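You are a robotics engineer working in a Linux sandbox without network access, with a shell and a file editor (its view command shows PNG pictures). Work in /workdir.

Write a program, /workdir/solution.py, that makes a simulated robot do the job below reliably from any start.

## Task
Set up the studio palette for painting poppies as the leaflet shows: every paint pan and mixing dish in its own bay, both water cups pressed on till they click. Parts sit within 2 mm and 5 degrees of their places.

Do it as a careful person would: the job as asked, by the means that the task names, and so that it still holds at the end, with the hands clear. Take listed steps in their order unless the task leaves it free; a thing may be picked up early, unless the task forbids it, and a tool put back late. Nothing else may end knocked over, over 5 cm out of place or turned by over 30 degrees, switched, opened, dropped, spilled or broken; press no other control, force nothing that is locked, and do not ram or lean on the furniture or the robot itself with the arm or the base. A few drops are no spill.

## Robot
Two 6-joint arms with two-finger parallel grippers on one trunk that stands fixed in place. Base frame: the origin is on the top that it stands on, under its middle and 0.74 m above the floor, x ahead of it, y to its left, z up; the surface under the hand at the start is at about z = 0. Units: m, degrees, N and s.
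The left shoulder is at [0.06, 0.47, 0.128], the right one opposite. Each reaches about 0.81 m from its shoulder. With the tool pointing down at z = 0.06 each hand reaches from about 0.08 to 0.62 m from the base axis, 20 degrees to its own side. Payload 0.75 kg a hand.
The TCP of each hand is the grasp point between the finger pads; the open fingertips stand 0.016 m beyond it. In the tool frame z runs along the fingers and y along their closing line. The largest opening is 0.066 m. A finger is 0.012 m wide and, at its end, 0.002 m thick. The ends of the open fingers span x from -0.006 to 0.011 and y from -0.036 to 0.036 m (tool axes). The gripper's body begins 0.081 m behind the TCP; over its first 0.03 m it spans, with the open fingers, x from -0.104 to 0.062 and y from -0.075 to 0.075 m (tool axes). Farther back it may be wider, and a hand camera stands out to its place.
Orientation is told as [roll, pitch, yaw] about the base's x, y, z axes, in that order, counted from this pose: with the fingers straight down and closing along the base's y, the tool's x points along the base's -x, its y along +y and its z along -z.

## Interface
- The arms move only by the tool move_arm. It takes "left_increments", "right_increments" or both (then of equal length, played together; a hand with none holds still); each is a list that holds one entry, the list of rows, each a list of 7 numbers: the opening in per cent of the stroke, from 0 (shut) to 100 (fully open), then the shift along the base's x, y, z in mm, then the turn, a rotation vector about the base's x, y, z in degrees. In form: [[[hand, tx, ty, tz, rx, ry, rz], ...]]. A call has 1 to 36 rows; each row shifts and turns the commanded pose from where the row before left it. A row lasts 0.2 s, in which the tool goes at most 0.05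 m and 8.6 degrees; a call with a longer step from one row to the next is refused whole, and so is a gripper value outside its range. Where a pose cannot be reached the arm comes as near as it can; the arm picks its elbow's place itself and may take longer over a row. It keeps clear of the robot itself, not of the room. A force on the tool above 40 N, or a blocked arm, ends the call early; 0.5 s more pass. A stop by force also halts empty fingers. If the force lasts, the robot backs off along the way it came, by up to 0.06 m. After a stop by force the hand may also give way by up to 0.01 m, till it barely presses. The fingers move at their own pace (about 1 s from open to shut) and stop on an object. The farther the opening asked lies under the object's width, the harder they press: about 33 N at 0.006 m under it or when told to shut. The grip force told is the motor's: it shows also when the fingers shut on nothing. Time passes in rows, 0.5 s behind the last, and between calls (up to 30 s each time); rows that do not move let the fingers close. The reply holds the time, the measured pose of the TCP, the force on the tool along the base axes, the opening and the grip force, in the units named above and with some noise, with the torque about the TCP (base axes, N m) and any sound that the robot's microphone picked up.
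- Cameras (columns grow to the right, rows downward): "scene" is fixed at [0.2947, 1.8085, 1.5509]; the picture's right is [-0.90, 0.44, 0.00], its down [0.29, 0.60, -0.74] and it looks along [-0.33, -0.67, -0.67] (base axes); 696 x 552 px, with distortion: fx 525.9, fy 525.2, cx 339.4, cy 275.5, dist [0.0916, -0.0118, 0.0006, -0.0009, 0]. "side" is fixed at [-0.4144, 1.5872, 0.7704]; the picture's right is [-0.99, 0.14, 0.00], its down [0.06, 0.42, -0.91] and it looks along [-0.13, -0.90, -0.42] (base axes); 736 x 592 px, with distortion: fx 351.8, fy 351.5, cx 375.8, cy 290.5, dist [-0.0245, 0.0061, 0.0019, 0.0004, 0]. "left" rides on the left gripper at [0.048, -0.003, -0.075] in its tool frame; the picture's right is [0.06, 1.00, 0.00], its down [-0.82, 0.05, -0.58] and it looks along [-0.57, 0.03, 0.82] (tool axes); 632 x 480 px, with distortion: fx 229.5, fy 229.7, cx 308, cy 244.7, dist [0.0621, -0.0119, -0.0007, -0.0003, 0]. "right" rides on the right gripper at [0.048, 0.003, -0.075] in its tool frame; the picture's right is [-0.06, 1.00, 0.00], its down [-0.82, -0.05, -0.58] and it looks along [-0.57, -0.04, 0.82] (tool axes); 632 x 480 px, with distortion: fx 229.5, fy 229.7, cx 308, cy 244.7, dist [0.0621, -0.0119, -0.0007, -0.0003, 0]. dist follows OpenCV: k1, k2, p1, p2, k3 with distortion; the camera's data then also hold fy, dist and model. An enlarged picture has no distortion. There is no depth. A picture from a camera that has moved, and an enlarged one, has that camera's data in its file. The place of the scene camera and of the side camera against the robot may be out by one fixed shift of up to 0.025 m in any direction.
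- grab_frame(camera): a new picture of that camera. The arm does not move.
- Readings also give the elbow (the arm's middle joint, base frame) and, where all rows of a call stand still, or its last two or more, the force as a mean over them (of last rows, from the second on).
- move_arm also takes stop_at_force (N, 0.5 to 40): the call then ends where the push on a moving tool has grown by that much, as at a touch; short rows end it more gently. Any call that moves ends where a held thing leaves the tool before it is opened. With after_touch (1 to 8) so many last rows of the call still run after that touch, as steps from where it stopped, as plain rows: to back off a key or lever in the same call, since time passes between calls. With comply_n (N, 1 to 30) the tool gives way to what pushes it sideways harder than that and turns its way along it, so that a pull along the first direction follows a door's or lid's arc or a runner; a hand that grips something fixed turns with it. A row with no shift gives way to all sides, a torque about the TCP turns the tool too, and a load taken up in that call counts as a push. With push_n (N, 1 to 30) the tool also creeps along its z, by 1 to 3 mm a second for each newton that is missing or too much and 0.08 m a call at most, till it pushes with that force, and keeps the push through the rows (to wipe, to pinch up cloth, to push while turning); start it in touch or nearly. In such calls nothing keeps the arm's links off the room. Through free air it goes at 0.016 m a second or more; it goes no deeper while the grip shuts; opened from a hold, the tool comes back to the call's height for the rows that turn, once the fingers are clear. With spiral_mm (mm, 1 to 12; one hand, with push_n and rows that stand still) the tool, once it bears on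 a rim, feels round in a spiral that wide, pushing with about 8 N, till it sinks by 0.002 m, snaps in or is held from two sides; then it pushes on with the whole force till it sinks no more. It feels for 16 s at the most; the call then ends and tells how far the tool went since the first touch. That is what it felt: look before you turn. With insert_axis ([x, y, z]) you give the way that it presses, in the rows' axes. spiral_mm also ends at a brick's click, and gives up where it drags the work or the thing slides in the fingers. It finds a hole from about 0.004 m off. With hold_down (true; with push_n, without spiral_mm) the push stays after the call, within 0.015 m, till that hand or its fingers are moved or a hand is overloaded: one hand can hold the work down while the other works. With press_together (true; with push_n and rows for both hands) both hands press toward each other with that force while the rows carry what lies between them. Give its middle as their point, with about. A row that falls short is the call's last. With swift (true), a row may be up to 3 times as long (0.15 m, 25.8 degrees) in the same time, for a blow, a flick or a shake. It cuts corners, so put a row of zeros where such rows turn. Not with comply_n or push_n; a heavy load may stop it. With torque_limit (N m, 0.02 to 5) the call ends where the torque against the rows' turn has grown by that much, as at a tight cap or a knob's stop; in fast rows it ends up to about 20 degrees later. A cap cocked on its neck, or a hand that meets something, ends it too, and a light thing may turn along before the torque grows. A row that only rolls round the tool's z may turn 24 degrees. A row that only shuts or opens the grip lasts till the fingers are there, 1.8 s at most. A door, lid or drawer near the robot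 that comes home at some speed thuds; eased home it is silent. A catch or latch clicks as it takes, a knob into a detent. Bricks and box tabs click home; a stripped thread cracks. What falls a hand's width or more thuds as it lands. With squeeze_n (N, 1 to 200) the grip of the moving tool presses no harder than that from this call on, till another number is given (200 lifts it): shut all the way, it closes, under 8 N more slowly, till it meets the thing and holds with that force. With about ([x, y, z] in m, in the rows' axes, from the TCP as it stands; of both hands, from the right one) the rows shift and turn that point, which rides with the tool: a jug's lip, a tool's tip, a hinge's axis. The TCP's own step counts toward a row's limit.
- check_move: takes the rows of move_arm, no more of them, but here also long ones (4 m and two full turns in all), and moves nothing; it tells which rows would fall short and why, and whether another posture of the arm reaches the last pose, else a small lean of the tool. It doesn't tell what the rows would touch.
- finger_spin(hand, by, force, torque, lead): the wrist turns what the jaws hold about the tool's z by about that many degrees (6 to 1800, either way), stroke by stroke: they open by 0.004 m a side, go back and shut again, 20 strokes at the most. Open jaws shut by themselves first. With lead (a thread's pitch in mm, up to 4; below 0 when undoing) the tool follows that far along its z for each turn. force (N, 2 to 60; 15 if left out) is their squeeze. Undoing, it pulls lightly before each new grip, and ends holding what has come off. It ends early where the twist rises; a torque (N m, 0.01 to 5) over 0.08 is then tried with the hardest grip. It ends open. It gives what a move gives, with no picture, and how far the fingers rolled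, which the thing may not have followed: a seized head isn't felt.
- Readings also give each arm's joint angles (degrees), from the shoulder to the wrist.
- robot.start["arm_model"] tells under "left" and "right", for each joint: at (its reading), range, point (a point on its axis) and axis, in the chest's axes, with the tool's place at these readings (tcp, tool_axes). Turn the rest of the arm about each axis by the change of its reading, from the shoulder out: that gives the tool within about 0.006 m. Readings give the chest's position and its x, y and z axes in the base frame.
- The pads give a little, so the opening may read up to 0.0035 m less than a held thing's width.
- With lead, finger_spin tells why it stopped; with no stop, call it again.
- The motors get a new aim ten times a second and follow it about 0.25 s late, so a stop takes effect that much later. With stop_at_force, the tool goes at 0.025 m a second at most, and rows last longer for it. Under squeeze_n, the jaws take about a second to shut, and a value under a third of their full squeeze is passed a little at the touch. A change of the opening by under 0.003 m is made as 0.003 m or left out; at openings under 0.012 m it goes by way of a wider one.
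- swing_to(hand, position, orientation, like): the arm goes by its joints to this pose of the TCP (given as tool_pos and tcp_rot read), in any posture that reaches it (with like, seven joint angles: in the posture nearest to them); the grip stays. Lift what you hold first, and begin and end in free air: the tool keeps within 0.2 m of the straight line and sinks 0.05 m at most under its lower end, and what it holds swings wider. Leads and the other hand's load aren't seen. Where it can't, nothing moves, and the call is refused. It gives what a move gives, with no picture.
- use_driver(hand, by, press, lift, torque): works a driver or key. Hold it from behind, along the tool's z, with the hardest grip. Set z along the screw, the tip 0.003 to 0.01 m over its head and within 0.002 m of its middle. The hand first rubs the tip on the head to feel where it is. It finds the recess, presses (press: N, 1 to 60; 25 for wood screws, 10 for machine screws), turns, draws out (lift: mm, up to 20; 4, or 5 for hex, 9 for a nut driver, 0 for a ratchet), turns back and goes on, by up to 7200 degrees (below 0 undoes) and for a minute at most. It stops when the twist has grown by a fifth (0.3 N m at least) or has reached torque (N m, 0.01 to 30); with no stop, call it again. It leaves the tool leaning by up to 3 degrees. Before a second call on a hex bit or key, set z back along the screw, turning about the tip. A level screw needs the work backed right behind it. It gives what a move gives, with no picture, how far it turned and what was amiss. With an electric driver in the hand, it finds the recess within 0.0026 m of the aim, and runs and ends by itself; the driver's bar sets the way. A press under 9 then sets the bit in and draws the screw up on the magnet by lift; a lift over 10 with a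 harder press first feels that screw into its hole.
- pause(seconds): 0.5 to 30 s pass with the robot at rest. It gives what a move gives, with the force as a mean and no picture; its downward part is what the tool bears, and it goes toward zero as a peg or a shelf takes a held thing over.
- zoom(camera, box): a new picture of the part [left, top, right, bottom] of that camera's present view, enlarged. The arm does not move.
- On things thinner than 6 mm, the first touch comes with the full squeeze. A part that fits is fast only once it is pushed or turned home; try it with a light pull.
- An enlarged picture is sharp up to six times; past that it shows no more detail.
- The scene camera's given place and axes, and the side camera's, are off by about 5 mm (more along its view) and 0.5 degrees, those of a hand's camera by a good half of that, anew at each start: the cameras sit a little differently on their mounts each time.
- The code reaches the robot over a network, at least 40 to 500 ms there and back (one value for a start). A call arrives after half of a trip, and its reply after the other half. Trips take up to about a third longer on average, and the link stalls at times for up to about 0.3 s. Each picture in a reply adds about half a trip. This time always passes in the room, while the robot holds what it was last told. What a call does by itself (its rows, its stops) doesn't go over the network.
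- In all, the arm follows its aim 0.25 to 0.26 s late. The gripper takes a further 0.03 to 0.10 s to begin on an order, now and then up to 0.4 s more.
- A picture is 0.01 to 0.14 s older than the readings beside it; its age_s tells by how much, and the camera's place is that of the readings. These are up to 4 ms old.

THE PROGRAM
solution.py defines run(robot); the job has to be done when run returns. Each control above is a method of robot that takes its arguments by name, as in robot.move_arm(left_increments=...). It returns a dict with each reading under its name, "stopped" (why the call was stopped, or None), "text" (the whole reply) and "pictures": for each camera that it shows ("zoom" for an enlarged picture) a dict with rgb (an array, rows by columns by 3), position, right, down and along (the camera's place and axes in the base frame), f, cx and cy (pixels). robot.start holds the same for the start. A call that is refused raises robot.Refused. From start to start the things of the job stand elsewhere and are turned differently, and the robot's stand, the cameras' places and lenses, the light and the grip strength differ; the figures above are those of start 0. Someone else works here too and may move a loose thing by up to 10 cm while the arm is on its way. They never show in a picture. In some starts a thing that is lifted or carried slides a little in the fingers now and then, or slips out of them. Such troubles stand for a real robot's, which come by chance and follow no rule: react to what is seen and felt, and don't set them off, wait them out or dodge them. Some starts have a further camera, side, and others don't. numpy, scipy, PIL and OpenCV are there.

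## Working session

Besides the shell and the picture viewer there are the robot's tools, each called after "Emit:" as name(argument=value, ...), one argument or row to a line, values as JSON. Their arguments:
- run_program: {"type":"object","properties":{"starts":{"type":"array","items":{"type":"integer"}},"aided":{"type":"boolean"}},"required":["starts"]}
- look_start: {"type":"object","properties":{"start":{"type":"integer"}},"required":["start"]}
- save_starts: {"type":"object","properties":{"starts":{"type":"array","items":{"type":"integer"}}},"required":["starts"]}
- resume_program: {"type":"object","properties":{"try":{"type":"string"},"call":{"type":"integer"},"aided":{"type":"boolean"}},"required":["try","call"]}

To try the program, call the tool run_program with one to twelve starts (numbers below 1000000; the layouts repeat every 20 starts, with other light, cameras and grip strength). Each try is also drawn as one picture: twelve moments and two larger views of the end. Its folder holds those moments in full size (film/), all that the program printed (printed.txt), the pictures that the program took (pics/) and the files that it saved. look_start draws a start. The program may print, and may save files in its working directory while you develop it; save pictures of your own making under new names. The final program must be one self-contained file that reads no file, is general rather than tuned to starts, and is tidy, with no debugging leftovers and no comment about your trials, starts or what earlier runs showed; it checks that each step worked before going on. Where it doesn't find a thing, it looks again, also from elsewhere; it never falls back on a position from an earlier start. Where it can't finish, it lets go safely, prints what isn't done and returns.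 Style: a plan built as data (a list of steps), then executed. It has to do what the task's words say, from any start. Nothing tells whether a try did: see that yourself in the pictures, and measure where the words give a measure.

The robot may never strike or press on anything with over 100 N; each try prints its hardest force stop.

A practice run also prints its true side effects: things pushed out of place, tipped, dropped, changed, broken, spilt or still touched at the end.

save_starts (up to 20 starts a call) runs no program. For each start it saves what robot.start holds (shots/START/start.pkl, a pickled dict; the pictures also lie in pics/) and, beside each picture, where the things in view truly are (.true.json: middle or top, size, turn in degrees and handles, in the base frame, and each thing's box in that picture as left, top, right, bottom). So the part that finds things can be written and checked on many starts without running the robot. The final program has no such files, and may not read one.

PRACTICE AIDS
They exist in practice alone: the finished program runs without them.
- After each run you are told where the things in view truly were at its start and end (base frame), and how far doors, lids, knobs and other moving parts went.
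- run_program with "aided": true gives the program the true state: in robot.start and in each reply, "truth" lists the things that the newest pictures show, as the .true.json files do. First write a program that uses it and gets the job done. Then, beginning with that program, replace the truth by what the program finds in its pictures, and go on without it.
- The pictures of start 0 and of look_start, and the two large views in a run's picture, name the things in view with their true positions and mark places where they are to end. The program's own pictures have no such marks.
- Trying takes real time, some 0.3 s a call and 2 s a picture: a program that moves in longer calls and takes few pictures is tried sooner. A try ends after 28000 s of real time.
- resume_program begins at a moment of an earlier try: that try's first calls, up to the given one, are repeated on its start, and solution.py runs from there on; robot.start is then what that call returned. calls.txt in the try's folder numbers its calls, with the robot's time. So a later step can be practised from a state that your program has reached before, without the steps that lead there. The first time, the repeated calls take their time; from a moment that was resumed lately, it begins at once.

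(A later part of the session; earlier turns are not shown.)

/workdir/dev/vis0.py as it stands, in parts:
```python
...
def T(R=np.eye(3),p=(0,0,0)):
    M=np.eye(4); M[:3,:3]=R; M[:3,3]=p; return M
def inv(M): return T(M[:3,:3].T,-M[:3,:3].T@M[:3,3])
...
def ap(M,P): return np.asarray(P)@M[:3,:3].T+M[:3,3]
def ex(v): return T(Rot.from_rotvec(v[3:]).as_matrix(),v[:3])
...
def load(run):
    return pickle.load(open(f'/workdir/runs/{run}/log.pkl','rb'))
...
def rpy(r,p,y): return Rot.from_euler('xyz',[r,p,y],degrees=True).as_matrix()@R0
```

```bash
cd /workdir; cat >> dev/vis0.py <<'E'
def rz(a): c,s=np.cos(a),np.sin(a); return np.array([[c,-s,0],[s,c,0],[0,0,1]])
def ry(a): c,s=np.cos(a),np.sin(a); return np.array([[c,0,s],[0,1,0],[-s,0,c]])
def fk(q,sg,L3=0.1997):
    """q own convention: az, q2,q4,u,q6,w (rad)"""
    A=rz(q[0])@ry(q[1]); e=np.array([0.06,0.47*sg,0.128])+A@[0.05955,0,0.3]
    B=A@ry(q[2]); w=e+B[:,2]*0.3
    R=B@rz(q[3])@ry(q[4])@rz(q[5])
    return T(R,w+R[:,2]*L3)
def ik(M,sg,L3=0.1997):
    w=M[:3,3]-M[:3,2]*L3-[0.06,0.47*sg,0.128]; az=np.arctan2(w[1],w[0]); r=np.hypot(w[0],w[1]); d=np.hypot(r,w[2])
    L1=np.hypot(.05955,.3); dl=np.arctan2(.05955,.3); g=np.arctan2(r,w[2])
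    a=g-np.arccos((L1*L1+d*d-.09)/(2*L1*d)); b=g+np.arccos((.09+d*d-L1*L1)/(.6*d))
    W=(rz(az)@ry(b)).T@M[:3,:3]
    return np.array([az,a-dl,b-a+dl,np.arctan2(W[1,2],W[0,2]),np.arccos(W[2,2]),np.arctan2(W[2,1],-W[2,0])])
def tool(r,s): return T(rpy(*r[s+'_tcp_rot']),r[s+'_tool_pos'])
def lg(M): return np.r_[M[:3,3],Rot.from_matrix(M[:3,:3]).as_rotvec()]
E
cat > dev/an3.py <<'E'
import sys; sys.path.insert(0,'dev')
from vis0 import *
np.set_printoptions(suppress=True,linewidth=200,precision=2)
U=np.array([1000]*3+[57.3]*3)
for run in ['005_start8','005_start11','005_start6']:
  D=pickle.load(open(f'dev/{run}.pkl','rb'))
  for s,sg in(('left',1),('right',-1)):
    d=[e for e in D if e['side']==s and e['tag']=='pose']
    if run=='005_start8':
      for e in d[:6]:
        q=ik(tool(e['r'],s),sg); print(np.degrees(q),np.array(e['r'][s+'_joint angles']),'cmd-q',np.degrees(ik(T(e['cR'],e['cp']),sg)-q),lg(inv(tool(e['r'],s))@e['cam'])*U)
    C=[inv(tool(e['r'],s))@e['cam'] for e in d]; C0=C[0]@ex(np.mean([lg(inv(C[0])@c) for c in C],0))
    Q=[ik(e['cam']@inv(C0),sg) for e in d]
    QC=[ik(T(e['cR'],e['cp']),sg) for e in d]
    for mode in (0,1,2,3):
      def f(x):
        out=[x[6:9]/0.003*.3,x[9:12]/0.005*.3,x[12:15]/[.0005,.0005,.006]*.3,x[15:]*1]
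        for e,q,qc in zip(d,Q,QC):
            dq=x[:6].copy()
            if mode>=1:
                M=fk(q,sg); r=np.hypot(*(M[:2,3]-M[:2,2]*.15-[.06,.47*sg])); re=r-np.sin(q[1]+.196)*.306
                dq[1]+=x[15]*(r-.45); dq[2]+=x[16]*(re-.29)
            if mode==2: dq+=x[17:23]*np.sign(qc-q)
            if mode==3: dq+=x[17:23]*(q-np.mean(Q,0))
            cam=fk(q+dq,sg)@C0@ex(x[6:12]); Wp=e['Wp']@ex([x[12],x[13],0,0,0,x[14]])
            out.append(lg(inv(cam)@Wp@inv(e['M']))*U*[1,1,1,5,5,5])
        return np.concatenate(out)
      r=least_squares(f,np.zeros(23),loss='cauchy',x_scale=0.01)
      res=r.fun[17:].reshape(-1,6)/[1,1,1,5,5,5]
      print(run,s,mode,'off',np.degrees(r.x[:6]),'mount',r.x[6:12]*U,'x',np.degrees(r.x[15:]),'res',np.median(abs(res),0))
E
python3 dev/an3.py
```

```text
[-55.58   9.05 111.48   1.67  32.19  -4.68] [ 55.6   9.    0.  111.5  -1.6  32.2   4.5] cmd-q [-0.36 -0.47  0.28  2.06 -0.93 -2.07] [ 46.94  -3.   -76.07 -27.94 -26.51  83.72]
[-57.03   8.82 103.63  10.18  45.37 -24.89] [ 57.    8.8   0.  103.7 -10.1  45.3  24.8] cmd-q [-0.56 -0.01 -0.74  1.38  0.   -1.44] [ 46.96  -3.07 -76.07 -27.97 -26.48  83.71]
[-44.32  26.47  75.88 -13.48  68.16  50.19] [ 44.3  26.5   0.   75.9  13.5  68.2 -50.3] cmd-q [-0.36 -0.05  0.29  0.91 -1.64 -0.39] [ 47.01  -2.46 -75.84 -27.94 -26.51  83.69]
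[-54.27  39.62  50.14   0.13  86.6  -11.45] [54.2 39.7  0.  50.  -0.1 86.7 11.4] cmd-q [-0.29  0.55 -0.84  0.71  0.   -0.57] [ 47.03  -2.77 -76.28 -27.97 -26.37  83.73]
[-53.67  19.72  82.74  -6.27  72.96  37.86] [ 53.7  19.7   0.   82.8   6.2  73.  -37.9] cmd-q [-0.34 -1.48  1.26  1.05 -1.96 -0.4 ] [ 46.98  -2.9  -76.33 -27.96 -26.47  83.73]
[-56.7   24.57  80.33 -10.16  62.46  33.13] [ 56.7  24.6   0.   80.3  10.2  62.5 -33.3] cmd-q [-0.58  0.03  0.19  1.31 -1.62 -1.07] [ 46.96  -2.72 -76.1  -27.9  -26.51  83.7 ]
005_start8 left 0 off [ 0.17 -0.18 -0.26 -4.2  -2.63 -1.89] mount [ 5.09  0.01 -2.13 -0.16  0.13  0.05] x [ 0. -0.  0.  0.  0. -0.  0.  0.] res [0.1  0.23 0.11 0.02 0.02 0.03]
005_start8 left 1 off [ 0.17 -0.19 -0.25 -4.2  -2.63 -1.89] mount [ 5.09 -0.02 -2.11 -0.16  0.13  0.05] x [ 0.02 -0.22 -0.   -0.    0.    0.    0.    0.  ] res [0.1  0.23 0.11 0.02 0.02 0.03]
005_start8 left 2 off [ 0.17 -0.16 -0.25 -4.22 -2.63 -1.9 ] mount [ 5.1   0.13 -2.28 -0.19  0.11  0.04] x [-0.1   0.04  0.01  0.01  0.01  0.05  0.02 -0.  ] res [0.13 0.21 0.08 0.03 0.03 0.03]
005_start8 left 3 off [ 0.2  -0.23 -0.01 -4.21 -2.79 -1.89] mount [ 5.07  0.26 -2.72 -0.16  0.13  0.06] x [-0.49 -1.99 -0.1  -0.14 -0.32  0.06 -0.21  0.03] res [0.1  0.16 0.13 0.02 0.03 0.03]
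[ 50.78  19.27  75.97   6.96  79.62 -45.16] [ 50.8  19.3   0.   75.9   7.   79.7 -45.2] cmd-q [ 0.53  0.01 -0.61 -0.67 -0.55  0.01] [ 46.21   2.15 -74.82 -27.01 -28.55  90.3 ]
[ 43.36  27.22  75.64  12.78  77.52 -83.58] [ 43.4  27.2   0.   75.7  12.8  77.4 -83.7] cmd-q [ 0.23 -0.43  0.15 -0.51 -1.72 -0.08] [ 46.94   2.22 -74.78 -26.96 -28.7   90.23]
[ 48.81  42.73  45.67   4.74  88.33 -38.37] [ 48.9  42.7   0.   45.7   4.7  88.3 -38.4] cmd-q [ 0.66 -0.29 -0.13 -1.28 -0.76  0.45] [ 46.64   2.81 -74.76 -26.89 -28.59  90.32]
[ 71.13   0.48 110.24 -23.61  48.66  50.71] [ 71.2   0.5   0.  110.2 -23.6  48.7  50.8] cmd-q [ 0.28 -0.3  -0.48 -0.38  0.47  0.77] [ 47.23   4.   -74.67 -26.92 -28.55  90.36]
[57.42 15.02 78.29 -7.63 77.22 39.2 ] [57.4 15.1  0.  78.2 -7.6 77.3 39.1] cmd-q [-0.14  0.76 -1.64  0.22  1.02 -0.43] [ 46.92   3.87 -74.9  -26.85 -28.47  90.32]
[ 49.96  23.73  72.17   7.96  77.04 -42.85] [ 50.   23.7   0.   72.3   7.9  77.  -42.9] cmd-q [ 0.06 -0.14 -0.11 -0.65 -0.73  0.31] [ 46.84   2.69 -74.75 -26.96 -28.65  90.28]
005_start8 right 0 off [-0.78 -0.47  0.24  3.77 -1.15 -0.99] mount [ 1.25 -0.12 -1.22 -0.25 -0.16 -0.13] x [-0.  0.  0.  0.  0.  0. -0.  0.] res [0.2  0.3  0.23 0.03 0.04 0.03]
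005_start8 right 1 off [-0.77 -0.41  0.18  3.78 -1.17 -1.  ] mount [ 1.28  0.08 -1.31 -0.26 -0.17 -0.13] x [-0.31  2.56 -0.    0.   -0.   -0.    0.    0.  ] res [0.17 0.32 0.2  0.03 0.05 0.02]
005_start8 right 2 off [-0.78 -0.41  0.16  3.79 -1.16 -1.06] mount [ 1.27  0.04 -1.32 -0.26 -0.18 -0.14] x [-0.15  2.81  0.01 -0.03 -0.    0.   -0.01  0.04] res [0.17 0.28 0.15 0.03 0.04 0.02]
005_start8 right 3 off [-0.78 -0.49  0.22  3.78 -1.14 -1.01] mount [ 1.28 -0.23 -1.11 -0.22 -0.17 -0.13] x [ 1.07 -0.49  0.07 -0.4  -0.11  0.12 -0.03 -0.01] res [0.16 0.34 0.2  0.03 0.05 0.02]
005_start11 left 0 off [ 0.97  0.17 -0.15 -2.21 -2.5   4.54] mount [ 1.18 -0.75  2.28  0.08  0.21  0.13] x [-0.  0.  0. -0. -0. -0. -0.  0.] res [0.14 0.13 0.17 0.02 0.03 0.02]
005_start11 left 1 off [ 0.95  0.13 -0.12 -2.21 -2.49  4.54] mount [ 1.2  -0.86  2.36  0.08  0.21  0.13] x [ 0.1  -0.68 -0.    0.    0.   -0.   -0.    0.  ] res [0.14 0.11 0.19 0.02 0.03 0.02]
005_start11 left 2 off [ 0.96  0.15 -0.14 -2.19 -2.52  4.54] mount [ 1.15 -0.81  2.2   0.09  0.19  0.12] x [-0.02  0.7   0.01 -0.   -0.03 -0.01  0.    0.  ] res [0.14 0.13 0.12 0.02 0.02 0.02]
005_start11 left 3 off [ 0.84  0.01  0.21 -2.22 -2.67  4.54] mount [ 1.23 -0.73  2.05  0.1   0.22  0.14] x [-1.73 -1.02  0.04  0.22 -0.32  0.16 -0.24  0.05] res [0.17 0.15 0.17 0.02 0.03 0.02]
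005_start11 right 0 off [-0.59 -0.29  0.13  2.23  0.03 -0.39] mount [ 2.09  1.35 -8.3  -0.12 -0.19 -0.15] x [0. 0. 0. 0. 0. 0. 0. 0.] res [0.16 0.28 0.13 0.02 0.02 0.03]
005_start11 right 1 off [-0.59 -0.31  0.15  2.23  0.03 -0.38] mount [ 2.08  1.28 -8.27 -0.12 -0.19 -0.15] x [ 0.11  0.09 -0.    0.   -0.    0.    0.    0.  ] res [0.17 0.26 0.11 0.03 0.02 0.03]
005_start11 right 2 off [-0.6  -0.31  0.16  2.25  0.02 -0.4 ] mount [ 2.07  1.34 -8.26 -0.14 -0.19 -0.15] x [ 0.03  0.59 -0.   -0.   -0.02  0.02 -0.03  0.  ] res [0.16 0.27 0.15 0.03 0.02 0.03]
005_start11 right 3 off [-0.61 -0.41  0.18  2.23  0.11 -0.37] mount [ 2.06  0.71 -7.99 -0.14 -0.18 -0.15] x [ 0.82 -2.44 -0.02 -0.29 -0.21 -0.1  -0.19 -0.06] res [0.13 0.18 0.12 0.02 0.03 0.02]
005_start6 left 0 off [ 0.08 -0.08 -0.27  0.47  0.84 -1.91] mount [-0.5   3.35 -3.2  -0.03 -0.02 -0.01] x [-0. -0. -0. -0. -0. -0. -0. -0.] res [0.14 0.2  0.14 0.03 0.04 0.04]
005_start6 left 1 off [ 0.08 -0.05 -0.3   0.47  0.84 -1.91] mount [-0.54  3.41 -3.25 -0.03 -0.02 -0.01] x [-0.18 -0.48  0.    0.   -0.   -0.    0.   -0.  ] res [0.14 0.17 0.14 0.03 0.04 0.04]
005_start6 left 2 off [ 0.06  0.02 -0.3   0.47  0.79 -1.93] mount [-0.54  3.67 -3.58 -0.05 -0.04 -0.02] x [-0.19 -0.63  0.02  0.01  0.05  0.02  0.05  0.01] res [0.17 0.16 0.17 0.03 0.03 0.02]
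005_start6 left 3 off [ 0.02  0.22 -0.55  0.46  0.8  -1.91] mount [-0.43  3.91 -4.03 -0.04 -0.02 -0.01] x [-2.19  3.38 -0.33  0.59  0.19 -0.05  0.16 -0.05] res [0.08 0.18 0.15 0.03 0.04 0.02]
005_start6 right 0 off [-0.02  0.06 -0.33  1.71 -1.31 -0.51] mount [-2.37  0.39 -2.29  0.19  0.36  0.26] x [-0.  0.  0.  0. -0. -0.  0.  0.] res [0.11 0.14 0.1  0.02 0.02 0.03]
005_start6 right 1 off [-0.01  0.09 -0.36  1.71 -1.31 -0.51] mount [-2.34  0.46 -2.33  0.18  0.36  0.26] x [-0.12  0.07 -0.   -0.    0.   -0.    0.    0.  ] res [0.12 0.14 0.1  0.02 0.02 0.03]
005_start6 right 2 off [-0.01  0.09 -0.37  1.71 -1.31 -0.51] mount [-2.33  0.45 -2.32  0.19  0.35  0.25] x [-0.12  0.11 -0.01 -0.   -0.01 -0.01 -0.01 -0.  ] res [0.12 0.13 0.11 0.02 0.02 0.03]
005_start6 right 3 off [-0.02  0.05 -0.36  1.71 -1.28 -0.5 ] mount [-2.34  0.16 -2.22  0.19  0.35  0.26] x [ 0.13 -1.42 -0.03 -0.13 -0.13  0.01 -0.14 -0.04] res [0.11 0.09 0.11 0.02 0.02 0.01]
```

```bash
cd /workdir; cat > dev/an4.py <<'E'
import sys; sys.path.insert(0,'dev')
from vis0 import *
np.set_printoptions(suppress=True,linewidth=200,precision=2)
for run in ['005_start8','005_start11']:
  D=pickle.load(open(f'dev/{run}.pkl','rb'))
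  d=[e for e in D if e['side']=='left' and e['tag']=='step']
  e0=d[0]; tip=ap(inv(e0['cam']),tool(e0['r'],'left')[:3,3])
  for e in d[:49 if run=='005_start8' else 25]:
    M=tool(e['r'],'left'); q=ik(M,1); qc=ik(T(e['cR'],e['cp']),1)
    tr=ap(e['Wp']@inv(e['M']),tip)-ap(e0['Wp']@inv(e0['M']),tip); rd=ap(e['cam'],tip)-ap(e0['cam'],tip)
    print('cmd',(e['cp']-e0['cp'])*1000,'read',(M[:3,3]-tool(e0['r'],'left')[:3,3])*1000,'cam',rd*1000,'true',tr*1000,'dq',np.degrees(qc-q),e['r']['left_force'])
E
python3 dev/an4.py
```

```text
cmd [0. 0. 0.] read [0. 0. 0.] cam [0. 0. 0.] true [0. 0. 0.] dq [-0.28  0.32  0.7   1.03 -1.69 -0.68] [1.7, -2.7, 4.8]
cmd [1. 0. 0.] read [ 0.3  0.4 -0.3] cam [ 0.37  0.42 -0.42] true [ 0.4   0.45 -0.35] dq [-0.21  0.39  0.54  0.94 -1.65 -0.58] [1.2, -2.5, 3.4]
cmd [2. 0. 0.] read [ 1.   1.1 -1.1] cam [ 1.17  0.99 -1.72] true [ 1.21  1.16 -1.24] dq [-0.23  0.48  0.22  0.96 -1.41 -0.56] [-2.1, 1.5, 3.0]
cmd [3. 0. 0.] read [ 1.3  1.5 -3. ] cam [ 1.32  1.46 -3.33] true [ 1.42  1.59 -3.23] dq [-0.2   0.32  0.14  0.97 -1.44 -0.49] [-5.7, 7.5, 1.2]
cmd [4. 0. 0.] read [ 2.1  2.1 -4.1] cam [ 1.86  2.06 -4.35] true [ 2.05  2.2  -4.27] dq [-0.2   0.31 -0.04  0.92 -1.32 -0.5 ] [-8.5, 11.1, -0.8]
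cmd [5. 0. 0.] read [ 3.1  2.9 -4.1] cam [ 3.1   2.75 -4.34] true [ 3.21  2.83 -4.2 ] dq [-0.25  0.42 -0.24  0.95 -1.26 -0.59] [-8.3, 9.0, 0.6]
cmd [4. 0. 0.] read [ 3.2  2.9 -4.1] cam [ 3.2   2.74 -4.33] true [ 3.3   2.76 -4.17] dq [-0.36  0.3  -0.03  0.96 -1.37 -0.68] [-5.0, 6.5, 0.8]
cmd [3. 0. 0.] read [ 3.2  2.9 -4.2] cam [ 3.2   2.75 -4.44] true [ 3.31  2.74 -4.27] dq [-0.45  0.19  0.15  0.98 -1.45 -0.76] [-1.9, 2.2, 2.8]
cmd [2. 0. 0.] read [ 3.1  3.  -4.4] cam [ 3.19  2.75 -4.54] true [ 3.28  2.74 -4.38] dq [-0.55  0.09  0.28  1.   -1.51 -0.86] [0.0, -1.2, 1.4]
cmd [1. 0. 0.] read [ 2.9  3.  -4.8] cam [ 2.84  2.68 -4.98] true [ 2.82  2.72 -4.84] dq [-0.66 -0.07  0.47  1.11 -1.64 -1.02] [4.6, -5.7, 1.8]
cmd [0. 0. 0.] read [ 1.   2.2 -5.3] cam [ 1.27  2.19 -5.6 ] true [ 1.35  2.07 -5.48] dq [-0.51 -0.12  0.46  1.09 -1.54 -0.89] [3.8, -4.2, 3.2]
cmd [-1.  0.  0.] read [ 0.4  2.2 -5.9] cam [ 0.35  2.24 -6.15] true [ 0.56  2.08 -6.  ] dq [-0.56 -0.29  0.64  1.1  -1.71 -0.94] [5.0, -6.0, 1.5]
cmd [-2.  0.  0.] read [-0.3  2.3 -6.9] cam [-0.17  2.27 -7.19] true [-0.31  2.16 -7.02] dq [-0.6  -0.38  0.6   1.15 -1.58 -1.03] [5.2, -6.8, 1.3]
cmd [-3.  0.  0.] read [-2.   2.8 -8.5] cam [-2.02  2.64 -8.91] true [-1.85  2.63 -8.55] dq [-0.55 -0.46  0.45  1.07 -1.53 -0.89] [7.0, -8.8, 1.0]
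cmd [-2.  0.  0.] read [-2.1  2.9 -8.5] cam [-2.13  2.74 -8.91] true [-1.91  2.7  -8.64] dq [-0.45 -0.33  0.22  1.06 -1.42 -0.81] [3.2, -3.5, 0.3]
cmd [-1.  0.  0.] read [-2.2  2.8 -8.5] cam [-2.13  2.64 -8.91] true [-1.93  2.7  -8.55] dq [-0.33 -0.22  0.04  1.04 -1.31 -0.71] [-1.5, 1.0, -0.5]
cmd [0. 0. 0.] read [-2.1  2.7 -8.4] cam [-2.12  2.53 -8.79] true [-1.87  2.63 -8.46] dq [-0.24 -0.13 -0.1   1.02 -1.25 -0.61] [-3.0, 4.3, -1.9]
cmd [0. 1. 0.] read [-2.   2.8 -8.3] cam [-1.94  2.62 -8.68] true [-1.71  2.68 -8.37] dq [-0.2  -0.28  0.18  1.   -1.39 -0.63] [2.1, -2.5, -0.4]
cmd [0. 2. 0.] read [-0.6  3.5 -8.2] cam [-0.55  3.62 -8.39] true [-0.43  3.54 -8.34] dq [-0.26 -0.42  0.43  0.88 -1.43 -0.5 ] [1.8, -4.6, -0.6]
cmd [0. 3. 0.] read [-0.7  3.5 -8.2] cam [-0.7   3.72 -8.38] true [-0.49  3.62 -8.37] dq [-0.23 -0.6   0.75  0.95 -1.64 -0.57] [4.5, -7.0, -0.1]
cmd [0. 4. 0.] read [-1.2  5.5 -9.8] cam [ -1.2    5.3  -10.11] true [ -0.98   5.22 -10.06] dq [-0.26 -0.67  0.58  0.98 -1.68 -0.57] [7.7, -10.0, -1.1]
cmd [0. 5. 0.] read [ -1.6   6.2 -10.7] cam [ -1.69   6.21 -11.04] true [ -1.54   5.98 -11.18] dq [-0.2  -0.74  0.52  0.99 -1.54 -0.56] [7.8, -10.7, -0.9]
cmd [0. 4. 0.] read [ -1.7   6.5 -10.9] cam [ -1.69   6.31 -11.04] true [ -1.62   6.17 -11.24] dq [-0.26 -0.6   0.25  0.94 -1.5  -0.61] [5.5, -6.6, -1.5]
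cmd [0. 3. 0.] read [ -1.7   6.4 -10.7] cam [ -1.68   6.29 -10.82] true [ -1.6    6.16 -11.03] dq [-0.35 -0.42 -0.04  1.09 -1.34 -0.81] [-0.3, 0.6, -2.8]
cmd [0. 2. 0.] read [ -1.6   6.2 -10.4] cam [ -1.56   6.06 -10.48] true [ -1.44   6.02 -10.76] dq [-0.42 -0.29 -0.2   1.11 -1.33 -0.89] [-4.8, 5.2, -1.5]
cmd [0. 1. 0.] read [-1.2  5.5 -9.5] cam [-1.19  5.44 -9.93] true [-0.97  5.37 -9.87] dq [-0.49 -0.16 -0.26  1.18 -1.32 -0.9 ] [-6.0, 6.9, -3.3]
cmd [0. 0. 0.] read [-0.2  4.2 -7.8] cam [-0.23  3.84 -8.08] true [-0.02  4.06 -7.97] dq [-0.53 -0.01 -0.21  1.13 -1.21 -0.77] [-4.5, 7.5, -1.3]
cmd [ 0. -1.  0.] read [-0.6  2.9 -6.9] cam [-0.11  2.73 -7.04] true [-0.22  2.94 -7.01] dq [-0.5   0.1  -0.24  1.2  -1.21 -0.76] [-7.3, 10.4, -1.2]
cmd [ 0. -2.  0.] read [-0.9  2.4 -6.7] cam [-0.76  2.23 -6.94] true [-0.76  2.38 -6.89] dq [-0.51  0.21 -0.39  1.24 -1.2  -0.9 ] [-7.2, 8.9, -1.6]
cmd [ 0. -3.  0.] read [-0.5  1.4 -5.4] cam [-0.46  1.13 -5.51] true [-0.42  1.22 -5.44] dq [-0.54  0.34 -0.38  1.22 -1.2  -0.88] [-8.9, 10.8, 0.0]
cmd [ 0. -2.  0.] read [-0.5  1.3 -5.3] cam [-0.5   1.04 -5.43] true [-0.43  1.13 -5.37] dq [-0.46  0.19 -0.09  1.16 -1.31 -0.75] [-6.8, 8.9, -0.4]
cmd [ 0. -1.  0.] read [-0.5  1.3 -5.3] cam [-0.52  1.04 -5.44] true [-0.43  1.11 -5.4 ] dq [-0.37  0.07  0.12  1.06 -1.33 -0.67] [0.2, 0.3, 1.5]
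cmd [0. 0. 0.] read [-0.6  1.3 -5.5] cam [-0.52  1.23 -5.83] true [-0.46  1.16 -5.52] dq [-0.3  -0.09  0.37  1.05 -1.42 -0.67] [1.0, -0.8, 0.2]
cmd [0. 0. 1.] read [-0.6  1.4 -5.6] cam [-0.53  1.35 -5.84] true [-0.47  1.25 -5.61] dq [-0.3  -0.16  0.26  1.09 -1.25 -0.74] [-0.2, -0.8, 0.0]
cmd [0. 0. 2.] read [-0.8  1.6 -5.7] cam [-0.7   1.6  -6.01] true [-0.63  1.46 -5.69] dq [-0.31 -0.28  0.25  1.11 -1.27 -0.79] [0.2, -1.0, -1.9]
cmd [0. 0. 3.] read [-1.   1.9 -5.8] cam [-0.92  1.9  -6.03] true [-0.92  1.72 -5.79] dq [-0.34 -0.34  0.12  1.25 -1.17 -0.94] [0.4, 0.0, -1.3]
cmd [0. 0. 4.] read [-1.1  2.1 -5.5] cam [-1.1   2.16 -6.11] true [-1.14  1.92 -5.8 ] dq [-0.33 -0.39  0.09  1.17 -1.16 -0.89] [0.5, -1.8, -2.4]
cmd [0. 0. 5.] read [-1.6  2.6 -5.5] cam [-1.57  2.3  -6.09] true [-1.66  2.41 -5.88] dq [-0.32 -0.48  0.08  1.16 -1.32 -0.8 ] [-1.8, 1.1, -2.1]
cmd [0. 0. 4.] read [-1.6  2.6 -5.4] cam [-1.56  2.29 -5.98] true [-1.62  2.4  -5.74] dq [-0.32 -0.39  0.17  1.13 -1.48 -0.74] [2.0, -3.0, -0.3]
cmd [0. 0. 3.] read [-1.6  2.6 -5.4] cam [-1.55  2.39 -5.88] true [-1.61  2.43 -5.72] dq [-0.32 -0.32  0.24  1.09 -1.63 -0.69] [2.8, -4.0, 0.2]
cmd [0. 0. 2.] read [-1.3  2.4 -5.4] cam [-1.34  2.23 -5.9 ] true [-1.36  2.27 -5.64] dq [-0.33 -0.22  0.26  1.07 -1.6  -0.66] [3.2, -3.9, 0.8]
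cmd [0. 0. 1.] read [-1.1  2.2 -5.4] cam [-1.24  2.17 -5.92] true [-1.09  2.13 -5.64] dq [-0.32 -0.12  0.27  1.05 -1.56 -0.63] [2.2, -3.0, 1.6]
cmd [0. 0. 0.] read [-0.8  2.1 -5.7] cam [-1.04  1.9  -5.94] true [-0.85  1.95 -5.64] dq [-0.34 -0.11  0.4   1.03 -1.7  -0.6 ] [1.2, -3.0, 0.9]
cmd [ 0.  0. -1.] read [-0.5  1.8 -5.7] cam [-0.53  1.69 -5.7 ] true [-0.42  1.65 -5.62] dq [-0.32 -0.01  0.41  0.94 -1.62 -0.6 ] [2.0, -3.6, 1.3]
cmd [ 0.  0. -2.] read [-0.2  1.7 -5.8] cam [-0.24  1.52 -5.9 ] true [-0.15  1.48 -5.73] dq [-0.33  0.09  0.4   0.92 -1.57 -0.59] [1.2, -3.5, 4.2]
cmd [ 0.  0. -3.] read [ 0.   1.5 -5.9] cam [-0.1   1.16 -6.13] true [ 0.03  1.29 -5.85] dq [-0.36  0.15  0.46  0.99 -1.62 -0.63] [0.9, -0.9, 4.0]
cmd [ 0.  0. -2.] read [-0.1  1.6 -6.1] cam [-0.21  1.38 -6.35] true [-0.05  1.39 -6.11] dq [-0.36  0.08  0.33  1.04 -1.43 -0.7 ] [3.5, -3.8, 2.6]
cmd [ 0.  0. -1.] read [-0.1  1.6 -6.3] cam [-0.22  1.39 -6.57] true [-0.1   1.48 -6.27] dq [-0.36 -0.01  0.24  1.07 -1.25 -0.76] [-2.2, 1.6, 1.5]
cmd [0. 0. 0.] read [-0.3  1.6 -6.5] cam [-0.23  1.4  -6.58] true [-0.13  1.51 -6.32] dq [-0.34 -0.08  0.12  1.11 -1.06 -0.81] [-2.2, 2.0, 0.1]
cmd [0. 0. 0.] read [0. 0. 0.] cam [0. 0. 0.] true [0. 0. 0.] dq [ 0.08  1.03 -0.96 -0.29  0.46  0.01] [1.1, -1.2, 5.6]
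cmd [1. 0. 0.] read [-0.1  0.2 -0.4] cam [-0.11  0.23 -0.42] true [-0.11  0.15 -0.39] dq [ 0.2   1.09 -1.13 -0.34  0.47  0.09] [1.2, -1.4, 3.8]
cmd [2. 0. 0.] read [-0.3  0.4 -1.9] cam [-0.39  0.52 -2.  ] true [-0.21  0.4  -2.05] dq [ 0.32  0.97 -1.21 -0.35  0.4   0.27] [-2.1, 5.3, 2.4]
cmd [3. 0. 0.] read [-0.3  0.7 -3.3] cam [-0.13  0.42 -3.05] true [-0.23  0.54 -3.18] dq [ 0.42  0.95 -1.48 -0.44  0.56  0.4 ] [-2.4, 7.6, 2.5]
cmd [4. 0. 0.] read [ 0.8  1.3 -4.1] cam [ 0.84  0.94 -4.19] true [ 0.84  1.24 -4.07] dq [ 0.4   0.93 -1.6  -0.5   0.61  0.45] [-4.5, 9.1, 1.0]
cmd [5. 0. 0.] read [ 2.7  2.  -4.1] cam [ 2.64  1.94 -3.99] true [ 2.7   2.15 -4.02] dq [ 0.28  0.94 -1.62 -0.51  0.6   0.25] [-6.4, 11.3, 0.0]
cmd [4. 0. 0.] read [ 2.9  1.9 -4. ] cam [ 2.75  1.74 -3.88] true [ 2.84  1.95 -3.91] dq [ 0.16  0.83 -1.41 -0.47  0.55  0.09] [-4.6, 12.0, -0.4]
cmd [3. 0. 0.] read [ 3.   1.8 -3.9] cam [ 2.85  1.73 -3.77] true [ 2.92  1.84 -3.87] dq [ 0.04  0.74 -1.22 -0.44  0.5  -0.06] [-4.3, 9.1, 0.3]
cmd [2. 0. 0.] read [ 3.   1.7 -4. ] cam [ 2.85  1.62 -3.87] true [ 2.93  1.79 -3.94] dq [-0.06  0.63 -1.06 -0.42  0.48 -0.18] [-2.2, 3.9, 1.5]
cmd [1. 0. 0.] read [ 2.1  1.4 -4.1] cam [ 1.86  1.17 -4.06] true [ 2.01  1.18 -4.02] dq [-0.05  0.57 -0.96 -0.42  0.45 -0.19] [-1.9, 4.8, 0.1]
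cmd [0. 0. 0.] read [ 1.8  1.2 -4.1] cam [ 1.66  1.12 -4.16] true [ 1.71  1.06 -4.1 ] dq [-0.13  0.52 -0.88 -0.38  0.5  -0.2 ] [0.3, 0.5, 0.9]
cmd [-1.  0.  0.] read [ 0.4  0.8 -4.4] cam [ 0.24  0.62 -4.29] true [ 0.51  0.47 -4.26] dq [-0.06  0.46 -0.83 -0.39  0.49 -0.13] [1.7, -4.0, 1.5]
cmd [-2.  0.  0.] read [-1.6  1.5 -6.1] cam [-1.59  1.32 -5.94] true [-1.52  1.33 -6.07] dq [-0.03  0.37 -0.99 -0.28  0.45 -0.07] [4.4, -8.6, 1.5]
cmd [-3.  0.  0.] read [-1.7  1.7 -6.2] cam [-1.7   1.43 -6.15] true [-1.63  1.46 -6.21] dq [-0.13  0.33 -0.93 -0.27  0.48 -0.18] [3.8, -7.4, 2.3]
cmd [-2.  0.  0.] read [-1.8  1.8 -6.4] cam [-1.8   1.54 -6.25] true [-1.72  1.57 -6.35] dq [-0.    0.36 -1.02 -0.33  0.4  -0.01] [3.4, -6.7, 0.8]
cmd [-1.  0.  0.] read [-1.8  1.8 -6.4] cam [-1.8   1.54 -6.25] true [-1.75  1.6  -6.4 ] dq [ 0.1   0.45 -1.19 -0.34  0.46  0.02] [-0.1, 3.5, -0.2]
cmd [0. 0. 0.] read [-1.8  1.6 -6.3] cam [-1.79  1.33 -6.14] true [-1.69  1.5  -6.32] dq [ 0.22  0.49 -1.23 -0.37  0.4   0.25] [-3.2, 8.5, 0.1]
cmd [0. 1. 0.] read [-1.7  1.6 -6.3] cam [-1.69  1.43 -6.24] true [-1.65  1.47 -6.3 ] dq [ 0.26  0.31 -0.92 -0.35  0.26  0.23] [1.0, -5.8, 0.6]
cmd [0. 2. 0.] read [-1.7  1.7 -6.4] cam [-1.69  1.53 -6.24] true [-1.67  1.55 -6.39] dq [ 0.3   0.17 -0.7  -0.32  0.2   0.14] [1.9, -5.9, 0.6]
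cmd [0. 3. 0.] read [-1.8  3.3 -8.6] cam [-1.58  3.01 -8.45] true [-1.71  3.06 -8.43] dq [ 0.26  0.03 -0.89 -0.31  0.4   0.2 ] [4.5, -10.4, 0.4]
cmd [0. 4. 0.] read [-2.1  3.8 -9.6] cam [-2.02  3.71 -9.6 ] true [-2.04  3.78 -9.55] dq [ 0.33 -0.15 -0.79 -0.36  0.38  0.22] [3.4, -10.4, -0.3]
cmd [0. 5. 0.] read [ -2.4   4.9 -10.4] cam [ -2.37   4.76 -10.35] true [ -2.4    4.72 -10.39] dq [ 0.34 -0.25 -0.76 -0.29  0.32  0.22] [5.4, -11.7, -1.6]
cmd [0. 4. 0.] read [ -2.4   5.  -10.4] cam [ -2.37   4.87 -10.35] true [ -2.42   4.85 -10.39] dq [ 0.28 -0.04 -1.11 -0.31  0.51  0.12] [4.9, -10.8, -1.6]
cmd [0. 3. 0.] read [ -2.4   5.1 -10.3] cam [ -2.36   4.96 -10.34] true [ -2.35   4.91 -10.33] dq [ 0.23  0.13 -1.39 -0.33  0.6   0.21] [0.3, -1.2, -1.1]
cmd [0. 2. 0.] read [ -2.3   5.  -10.1] cam [ -2.25   4.84 -10.12] true [ -2.23   4.8  -10.12] dq [ 0.21  0.3  -1.68 -0.47  0.74  0.29] [-2.7, 5.4, -1.7]
```

```bash
cd /workdir; cat > dev/an5.py <<'E'
import sys; sys.path.insert(0,'dev')
from vis0 import *
np.set_printoptions(suppress=True,linewidth=200,precision=2)
L=load('005_start11')
n=0
for e in L:
    if e['kind']!='move': continue
    s=e['side']; sg=1 if s=='left' else -1
    ex_=[k for k in e['r'] if not k.startswith(('left_','right_','chest','text','truth','stopped')) and k!='t' and 'joints allow' not in k]
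    M=tool(e['r'],s); C=T(e['cR'],e['cp']); n+=1
    if n<27 or ex_: print(s,len(e['rows']),e['r']['t'],(e['cp']-M[:3,3])*1000,Rot.from_matrix(e['cR']@M[:3,:3].T).as_rotvec(degrees=True),np.degrees(ik(C,sg)-ik(M,sg)),e['r'][s+'_force'],ex_)
E
python3 dev/an5.py
```

```text
right 9 2.4 [ 0.7  0.1 -6.3] [-0.1 -0.2  0.1] [ 0.07  0.09  1.12 -0.2  -1.31 -0.02] [8.8, 5.6, 4.8] []
left 11 5.2 [ 1.66 -2.99  3.84] [-0.28 -1.12  0.28] [-0.52 -0.11 -0.38  2.12 -0.3  -2.18] [7.1, -10.9, -1.7] []
left 5 7.0 [ 1.55 -5.16  4.9 ] [-0.46 -1.33  0.47] [-0.76  0.11 -0.78  1.88 -0.14 -2.18] [-1.5, 1.9, -5.6] []
left 10 9.8 [ 3.08 -2.06 -1.63] [-0.25 -1.73  0.03] [-0.34 -0.13  0.55  0.99 -1.93 -0.2 ] [-10.5, 10.2, -3.7] []
left 10 12.6 [-0.12 -3.6   0.4 ] [ 0.44 -0.84  0.2 ] [-0.6   0.63 -1.16  1.    0.41 -0.85] [-11.2, 16.6, -4.1] []
left 9 15.2 [0.7  0.52 5.97] [-0.91 -1.88  0.  ] [-0.34 -1.45  1.04  1.04 -1.48 -0.45] [9.7, -13.0, -0.1] []
left 5 16.9 [ 2.38 -5.06 -1.1 ] [-0.33 -1.56  0.48] [-0.62  0.37 -0.3   1.45 -1.4  -1.34] [-6.0, 9.7, -0.4] []
left 8 19.3 [ 0.4  -2.08  0.85] [ 0.15 -0.64 -0.14] [-0.34  0.27 -0.59  0.64  0.12 -0.26] [-8.0, 13.5, -4.5] []
left 7 21.5 [-0.12 -0.65  5.28] [-0.86 -1.51  0.24] [-0.48 -1.02  0.66  1.1  -1.35 -0.92] [8.2, -10.9, 0.3] []
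left 6 23.5 [ 2.64 -2.99 -1.11] [ 0.22 -0.81  0.29] [-0.26  0.71 -0.82  1.   -0.03 -0.67] [-6.7, 12.5, -4.0] []
left 7 25.6 [-0.02 -0.24 -4.09] [ 0.53 -0.74  0.44] [-0.48  0.12  0.54  1.2  -1.18 -1.12] [1.8, -1.6, 4.2] []
left 12 28.8 [ 1.42 -0.97  0.91] [-0.21 -0.    0.48] [ 0.12  0.32 -0.74 -0.05  0.26 -0.34] [-7.3, 20.5, -6.9] []
left 6 30.8 [ 0.19  0.79 15.41] [-1.81 -0.44  0.15] [ 0.1  -1.57 -0.16 -0.16 -0.1  -0.09] [1.6, -5.3, -4.3] []
left 14 34.4 [-0.34 -1.13  7.91] [-0.64 -1.39  0.09] [-0.46 -0.88 -0.01  0.92 -0.4  -0.54] [5.0, -7.4, -0.9] []
left 16 38.4 [ 0.76 -4.39  1.19] [-0.69  0.32  0.41] [ 0.12  0.66 -1.56 -0.56  0.39 -0.03] [-5.8, 16.0, -2.2] []
left 17 42.5 [ 0.79 -3.46  0.11] [-0.12 -1.43  0.11] [-0.54 -0.04  0.06  1.12 -1.01 -0.52] [-14.4, 19.2, -5.1] []
left 9 45.1 [-0.4  -0.06 13.91] [-0.5  -0.98  0.52] [-0.28 -0.78 -1.26  0.65  1.14 -0.75] [12.3, -20.9, 2.6] []
left 8 47.5 [-1.27  0.32  6.05] [-0.69 -1.41  0.14] [-0.5  -1.21  0.68  0.91 -0.88 -0.69] [9.0, -13.8, 1.5] []
left 10 50.3 [ 0.41 -4.32 -3.08] [0.47 0.1  0.23] [-0.28  1.21 -1.23  0.18  0.59 -0.47] [0.7, -0.8, 2.6] []
left 5 52.1 [ 0.71 -3.12  0.11] [-0.47  0.2   0.48] [ 0.06  0.56 -1.04 -0.38  0.16 -0.4 ] [-9.1, 17.6, -3.5] []
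left 6 54.1 [-0.49 -1.02 11.82] [-1.15 -0.27  0.28] [-0.03 -0.99 -0.52 -0.17  0.4  -0.22] [8.4, -20.9, -0.1] []
left 13 57.4 [0.49 0.5  4.64] [-0.35 -1.08  0.23] [-0.26 -0.74  0.24  0.98 -0.51 -0.77] [8.2, -10.5, 2.0] []
left 8 60.0 [ 0.99 -4.79  0.22] [ 0.21 -0.45  0.09] [-0.39  1.04 -1.87  0.52  0.76 -0.53] [-10.2, 15.0, -2.7] []
left 5 61.8 [ 1.4 -1.5 10.1] [-1.13 -0.39  0.49] [ 0.1  -0.81 -0.56 -0.11  0.28 -0.3 ] [7.1, -16.7, -0.4] []
left 4 63.2 [ 1.  -1.6 -4.6] [0.38 0.4  0.34] [ 0.08  1.03 -0.96 -0.29  0.46  0.01] [1.1, -1.2, 5.6] []
left 2 64.4 [ 2.1 -1.8 -4.2] [0.28 0.4  0.4 ] [ 0.2   1.09 -1.13 -0.34  0.47  0.09] [1.2, -1.4, 3.8] []
```

```bash
cd /workdir; cat >> dev/vis0.py <<'E'
def jac(q,sg):
    M=fk(q,sg); J=[]
    for e in np.eye(6):
        N=fk(q+1e-6*e,sg); J.append(np.r_[N[:3,3]-M[:3,3],Rot.from_matrix(N[:3,:3]@M[:3,:3].T).as_rotvec()]/1e-6)
    return np.array(J).T
E
cat > dev/an5.py <<'E'
import sys; sys.path.insert(0,'dev')
from vis0 import *
np.set_printoptions(suppress=True,linewidth=200,precision=2)
L=load(sys.argv[1])
n=0
for e in L:
    if e['kind']!='move': continue
    s=e['side']; sg=1 if s=='left' else -1
    M=tool(e['r'],s); C=T(e['cR'],e['cp']); n+=1
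    q=ik(M,sg); tau=jac(q,sg).T@np.r_[e['r'][s+'_force'],e['r'][s+'_wrist_torque']]
    if n<62: print(s,len(e['rows']),np.degrees(q).round(1),np.degrees(ik(C,sg)-q),tau)
E
python3 dev/an5.py 005_start11
```

```text
right 9 [ 37.6 -15.4 106.7   0.2  88.8  37.7] [ 0.07  0.09  1.12 -0.2  -1.31 -0.02] [-0.29  0.01 -3.27 -0.1  -1.76  0.02]
left 11 [-56.    6.3 115.4   2.3  30.7  -5.7] [-0.52 -0.11 -0.38  2.12 -0.3  -2.18] [-0.1   0.47 -3.48 -0.05 -1.87 -0.05]
left 5 [-57.4   6.2 107.   10.2  44.8 -25.2] [-0.76  0.11 -0.78  1.88 -0.14 -2.18] [-0.06  2.27  2.46 -0.25  0.61 -0.05]
left 10 [-44.4  23.6  80.4 -13.7  66.7  50.4] [-0.34 -0.13  0.55  0.99 -1.93 -0.2 ] [-0.63  1.77  4.8   0.47  2.7   0.05]
left 10 [-54.3  35.5  57.7  -0.1  83.  -11.6] [-0.6   0.63 -1.16  1.    0.41 -0.85] [0.26 2.05 5.34 0.02 3.78 0.04]
left 9 [-54.1  16.9  87.1  -6.3  71.1  37.6] [-0.34 -1.45  1.04  1.04 -1.48 -0.45] [ 0.42  0.01 -4.37  0.09 -3.24  0.03]
left 5 [-57.1  21.5  85.2 -10.3  60.6  33.2] [-0.62  0.37 -0.3   1.45 -1.4  -1.34] [-0.34  0.67  3.54  0.26  2.47  0.08]
left 8 [-59.1  25.3  69.3  -0.2  82.1  -6.6] [-0.34  0.27 -0.59  0.64  0.12 -0.26] [ 0.04  1.62  4.65 -0.11  2.93 -0.03]
left 7 [-55.1   6.8 101.6 -10.9  49.1  23. ] [-0.48 -1.02  0.66  1.1  -1.35 -0.92] [ 0.56  0.32 -3.61  0.02 -2.27  0.04]
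left 6 [-63.   18.6  77.4   2.3  69.1 -11.9] [-0.26  0.71 -0.82  1.   -0.03 -0.67] [-0.08  1.14  4.29 -0.19  2.65 -0.01]
left 7 [-42.7  17.5  95.  -19.5  50.   47.1] [-0.48  0.12  0.54  1.2  -1.18 -1.12] [ 0.06 -1.83 -1.86 -0.13 -0.39  0.03]
left 12 [-69.   38.7  46.4   5.3  91.3 -53.2] [ 0.12  0.32 -0.74 -0.05  0.26 -0.34] [ 0.62  2.97  5.64 -0.08  4.15  0.03]
left 6 [-71.4  38.4  44.3  14.3  95.7 -75.3] [ 0.1  -1.57 -0.16 -0.16 -0.1  -0.09] [-0.4   2.48  0.38 -0.41 -1.14  0.01]
left 14 [-58.6  27.2  64.1  -3.   82.9  17.3] [-0.46 -0.88 -0.01  0.92 -0.4  -0.54] [ 0.32  0.5  -1.81  0.21 -2.02  0.01]
left 16 [-72.5  37.   64.7  25.6  80.8 -96.6] [ 0.12  0.66 -1.56 -0.56  0.39 -0.03] [ 1.01  1.68  4.64 -0.72  3.21  0.02]
left 17 [-52.9  44.9  41.   -3.6  90.4  27.6] [-0.54 -0.04  0.06  1.12 -1.01 -0.52] [-0.26  2.81  5.61 -0.08  4.62  0.03]
left 9 [-61.3  37.8  50.4   0.6  89.8 -23.4] [-0.28 -0.78 -1.26  0.65  1.14 -0.75] [ 0.33 -1.4  -5.66  0.06 -5.11  0.01]
left 8 [-55.5  12.3  84.7  -5.2  72.2  20.2] [-0.5  -1.21  0.68  0.91 -0.88 -0.69] [ 0.08  0.38 -4.06 -0.04 -3.02  0.02]
left 10 [-64.5  15.   97.   12.4  55.5 -45.5] [-0.28  1.21 -1.23  0.18  0.59 -0.47] [ 0.06 -1.24 -1.17  0.14 -0.33  0.03]
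left 5 [-63.6  39.8  53.6   2.1  85.6 -52.1] [ 0.06  0.56 -1.04 -0.38  0.16 -0.4 ] [-0.07  2.12  5.1   0.01  3.7   0.04]
left 6 [-68.   36.3  58.5  11.2  83.9 -78.2] [-0.03 -0.99 -0.52 -0.17  0.4  -0.22] [-0.89 -0.38 -5.05 -0.08 -4.59 -0.01]
left 13 [-52.1   3.7 102.1  -7.3  50.6  15.2] [-0.26 -0.74  0.24  0.98 -0.51 -0.77] [ 0.23 -0.24 -4.02  0.01 -2.36  0.06]
left 8 [-55.9  36.2  61.3   1.   79.6 -27.2] [-0.39  1.04 -1.87  0.52  0.76 -0.53] [ 0.04  1.75  4.9   0.02  3.38 -0.  ]
left 5 [-65.   29.6  76.2  19.6  67.7 -70.8] [ 0.1  -0.81 -0.56 -0.11  0.28 -0.3 ] [-1.38 -0.22 -4.5   0.03 -3.32  0.  ]
left 4 [-65.   30.9  81.2  21.1  60.2 -74. ] [ 0.08  1.03 -0.96 -0.29  0.46  0.01] [ 0.32 -2.73 -1.93  0.29 -0.11 -0.09]
left 2 [-65.   30.9  81.2  21.1  60.2 -74. ] [ 0.2   1.09 -1.13 -0.34  0.47  0.09] [ 0.24 -1.82 -1.44  0.24 -0.13 -0.02]
left 2 [-65.   31.1  81.2  21.1  60.3 -74. ] [ 0.32  0.97 -1.21 -0.35  0.4   0.27] [ 0.55 -0.74  1.04  0.01  1.14 -0.01]
left 2 [-65.   31.2  81.3  21.2  60.2 -74. ] [ 0.42  0.95 -1.48 -0.44  0.56  0.4 ] [ 1.07 -0.58  1.72  0.03  1.63 -0.02]
left 2 [-64.9  31.3  81.3  21.2  60.2 -74. ] [ 0.4   0.93 -1.6  -0.5   0.61  0.45] [ 0.58  0.31  2.8  -0.27  2.   -0.04]
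left 2 [-64.6  31.4  81.2  21.2  60.2 -73.6] [ 0.28  0.94 -1.62 -0.51  0.6   0.25] [ 0.31  0.86  3.78 -0.47  2.36 -0.03]
left 2 [-64.6  31.4  81.1  21.2  60.2 -73.6] [ 0.16  0.83 -1.41 -0.47  0.55  0.09] [ 1.26  1.03  3.83 -0.15  2.38 -0.01]
left 2 [-64.6  31.5  81.1  21.2  60.3 -73.6] [ 0.04  0.74 -1.22 -0.44  0.5  -0.06] [ 0.57  0.47  2.79 -0.25  1.78  0.01]
left 2 [-64.6  31.5  81.   21.2  60.3 -73.6] [-0.06  0.63 -1.06 -0.42  0.48 -0.18] [ 0.14 -0.33  0.99 -0.08  0.93  0.01]
left 2 [-64.7  31.5  81.1  21.2  60.3 -73.7] [-0.05  0.57 -0.96 -0.42  0.45 -0.19] [ 0.39  0.13  1.31 -0.1   0.77  0.01]
left 2 [-64.8  31.4  81.1  21.2  60.2 -73.8] [-0.13  0.52 -0.88 -0.38  0.5  -0.2 ] [ 0.23 -0.49 -0.23  0.06 -0.01  0.01]
left 2 [-64.9  31.4  81.2  21.2  60.2 -74. ] [-0.06  0.46 -0.83 -0.39  0.49 -0.13] [-0.33 -1.09 -1.76  0.1  -0.87 -0.02]
left 2 [-65.1  31.4  81.5  21.1  60.2 -74.2] [-0.03  0.37 -0.99 -0.28  0.45 -0.07] [-0.31 -1.29 -3.15  0.21 -1.66 -0.05]
left 2 [-65.1  31.4  81.6  21.1  60.2 -74.2] [-0.13  0.33 -0.93 -0.27  0.48 -0.18] [-0.23 -1.64 -3.04  0.26 -1.45 -0.06]
left 2 [-65.1  31.4  81.5  21.2  60.3 -74.3] [-0.    0.36 -1.02 -0.33  0.4  -0.01] [-0.24 -0.8  -2.32  0.15 -1.26 -0.04]
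left 2 [-65.1  31.4  81.6  21.2  60.2 -74.2] [ 0.1   0.45 -1.19 -0.34  0.46  0.02] [ 0.9   0.36  1.04  0.08  0.67 -0.  ]
left 2 [-65.1  31.5  81.5  21.2  60.3 -74.3] [ 0.22  0.49 -1.23 -0.37  0.4   0.25] [ 0.9   0.5   2.55 -0.2   1.62 -0.06]
left 2 [-65.1  31.5  81.5  21.2  60.3 -74.3] [ 0.26  0.31 -0.92 -0.35  0.26  0.23] [-1.02 -0.53 -1.68 -0.17 -0.93 -0.05]
left 2 [-65.1  31.4  81.5  21.2  60.2 -74.2] [ 0.3   0.17 -0.7  -0.32  0.2   0.14] [-0.67 -0.55 -1.81 -0.03 -0.99 -0.02]
left 2 [-65.   31.4  82.   21.2  59.9 -74.2] [ 0.26  0.03 -0.89 -0.31  0.4   0.2 ] [-0.75 -0.88 -3.35  0.1  -1.98 -0.05]
left 2 [-65.   31.4  82.2  21.2  59.8 -74.2] [ 0.33 -0.15 -0.79 -0.36  0.38  0.22] [-1.23 -0.51 -3.02 -0.1  -1.92 -0.05]
left 2 [-65.   31.4  82.5  21.2  59.7 -74.2] [ 0.34 -0.25 -0.76 -0.29  0.32  0.22] [-0.73 -0.07 -3.3   0.1  -2.29 -0.04]
left 2 [-65.   31.3  82.5  21.2  59.6 -74.2] [ 0.28 -0.04 -1.11 -0.31  0.51  0.12] [-0.67  0.02 -2.98  0.07 -2.08 -0.07]
left 2 [-65.   31.3  82.5  21.2  59.7 -74.2] [ 0.23  0.13 -1.39 -0.33  0.6   0.21] [-0.15  0.49 -0.01 -0.17 -0.2  -0.05]
left 2 [-65.   31.3  82.5  21.3  59.7 -74.3] [ 0.21  0.3  -1.68 -0.47  0.74  0.29] [ 0.32  1.21  2.22 -0.37  1.05 -0.09]
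left 2 [-65.   31.4  81.7  21.2  60.2 -74.2] [ 0.15  0.38 -1.16 -0.4   0.36  0.21] [ 0.36  1.19  3.68 -0.38  2.05  0.  ]
left 2 [-65.   31.4  81.7  21.3  60.1 -74.3] [ 0.1   0.6  -1.5  -0.5   0.6   0.25] [ 0.88  0.94  2.96 -0.1   1.67  0.04]
left 2 [-65.   31.4  81.5  21.3  60.2 -74.2] [ 0.08  0.71 -1.58 -0.49  0.59  0.22] [ 0.45  1.11  3.92 -0.36  2.35  0.02]
left 2 [-65.   31.4  81.6  21.2  60.1 -74.2] [ 0.02  0.9  -1.9  -0.48  0.82  0.19] [ 0.77  0.98  3.78 -0.23  2.33  0.06]
left 2 [-65.   31.5  81.1  21.3  60.4 -74.2] [-0.02  0.96 -1.75 -0.52  0.74  0.2 ] [ 1.24  0.86  4.19 -0.11  2.65  0.07]
left 2 [-65.   31.5  81.1  21.3  60.4 -74.2] [ 0.04  0.77 -1.42 -0.5   0.59  0.2 ] [-0.05 -0.18  0.81 -0.01  0.62  0.07]
left 2 [-65.   31.5  81.1  21.3  60.4 -74.2] [ 0.08  0.59 -1.13 -0.48  0.47  0.2 ] [-0.44 -1.09 -1.3   0.12 -0.43  0.  ]
left 2 [-65.   31.5  81.1  21.1  60.4 -74.1] [ 0.11  0.42 -0.83 -0.35  0.31  0.12] [-0.31 -0.99 -0.91  0.13 -0.2  -0.01]
left 2 [-65.   31.5  81.1  21.2  60.4 -74.1] [ 0.1   0.36 -0.94 -0.38  0.48  0.18] [-0.02 -0.25 -0.3   0.12 -0.11  0.02]
left 2 [-65.   31.6  81.   21.2  60.5 -74.2] [ 0.13  0.22 -0.94 -0.44  0.49  0.28] [-0.01 -0.46 -0.71  0.17 -0.35  0.02]
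left 2 [-65.   31.6  81.1  21.2  60.5 -74.1] [ 0.14  0.16 -1.06 -0.5   0.59  0.27] [ 0.03  0.72  1.21 -0.1   0.46  0.03]
left 2 [-65.   31.6  81.1  21.1  60.6 -73.9] [ 0.1   0.08 -1.11 -0.43  0.64  0.15] [-0.2   0.63  0.39 -0.02 -0.1   0.07]
```

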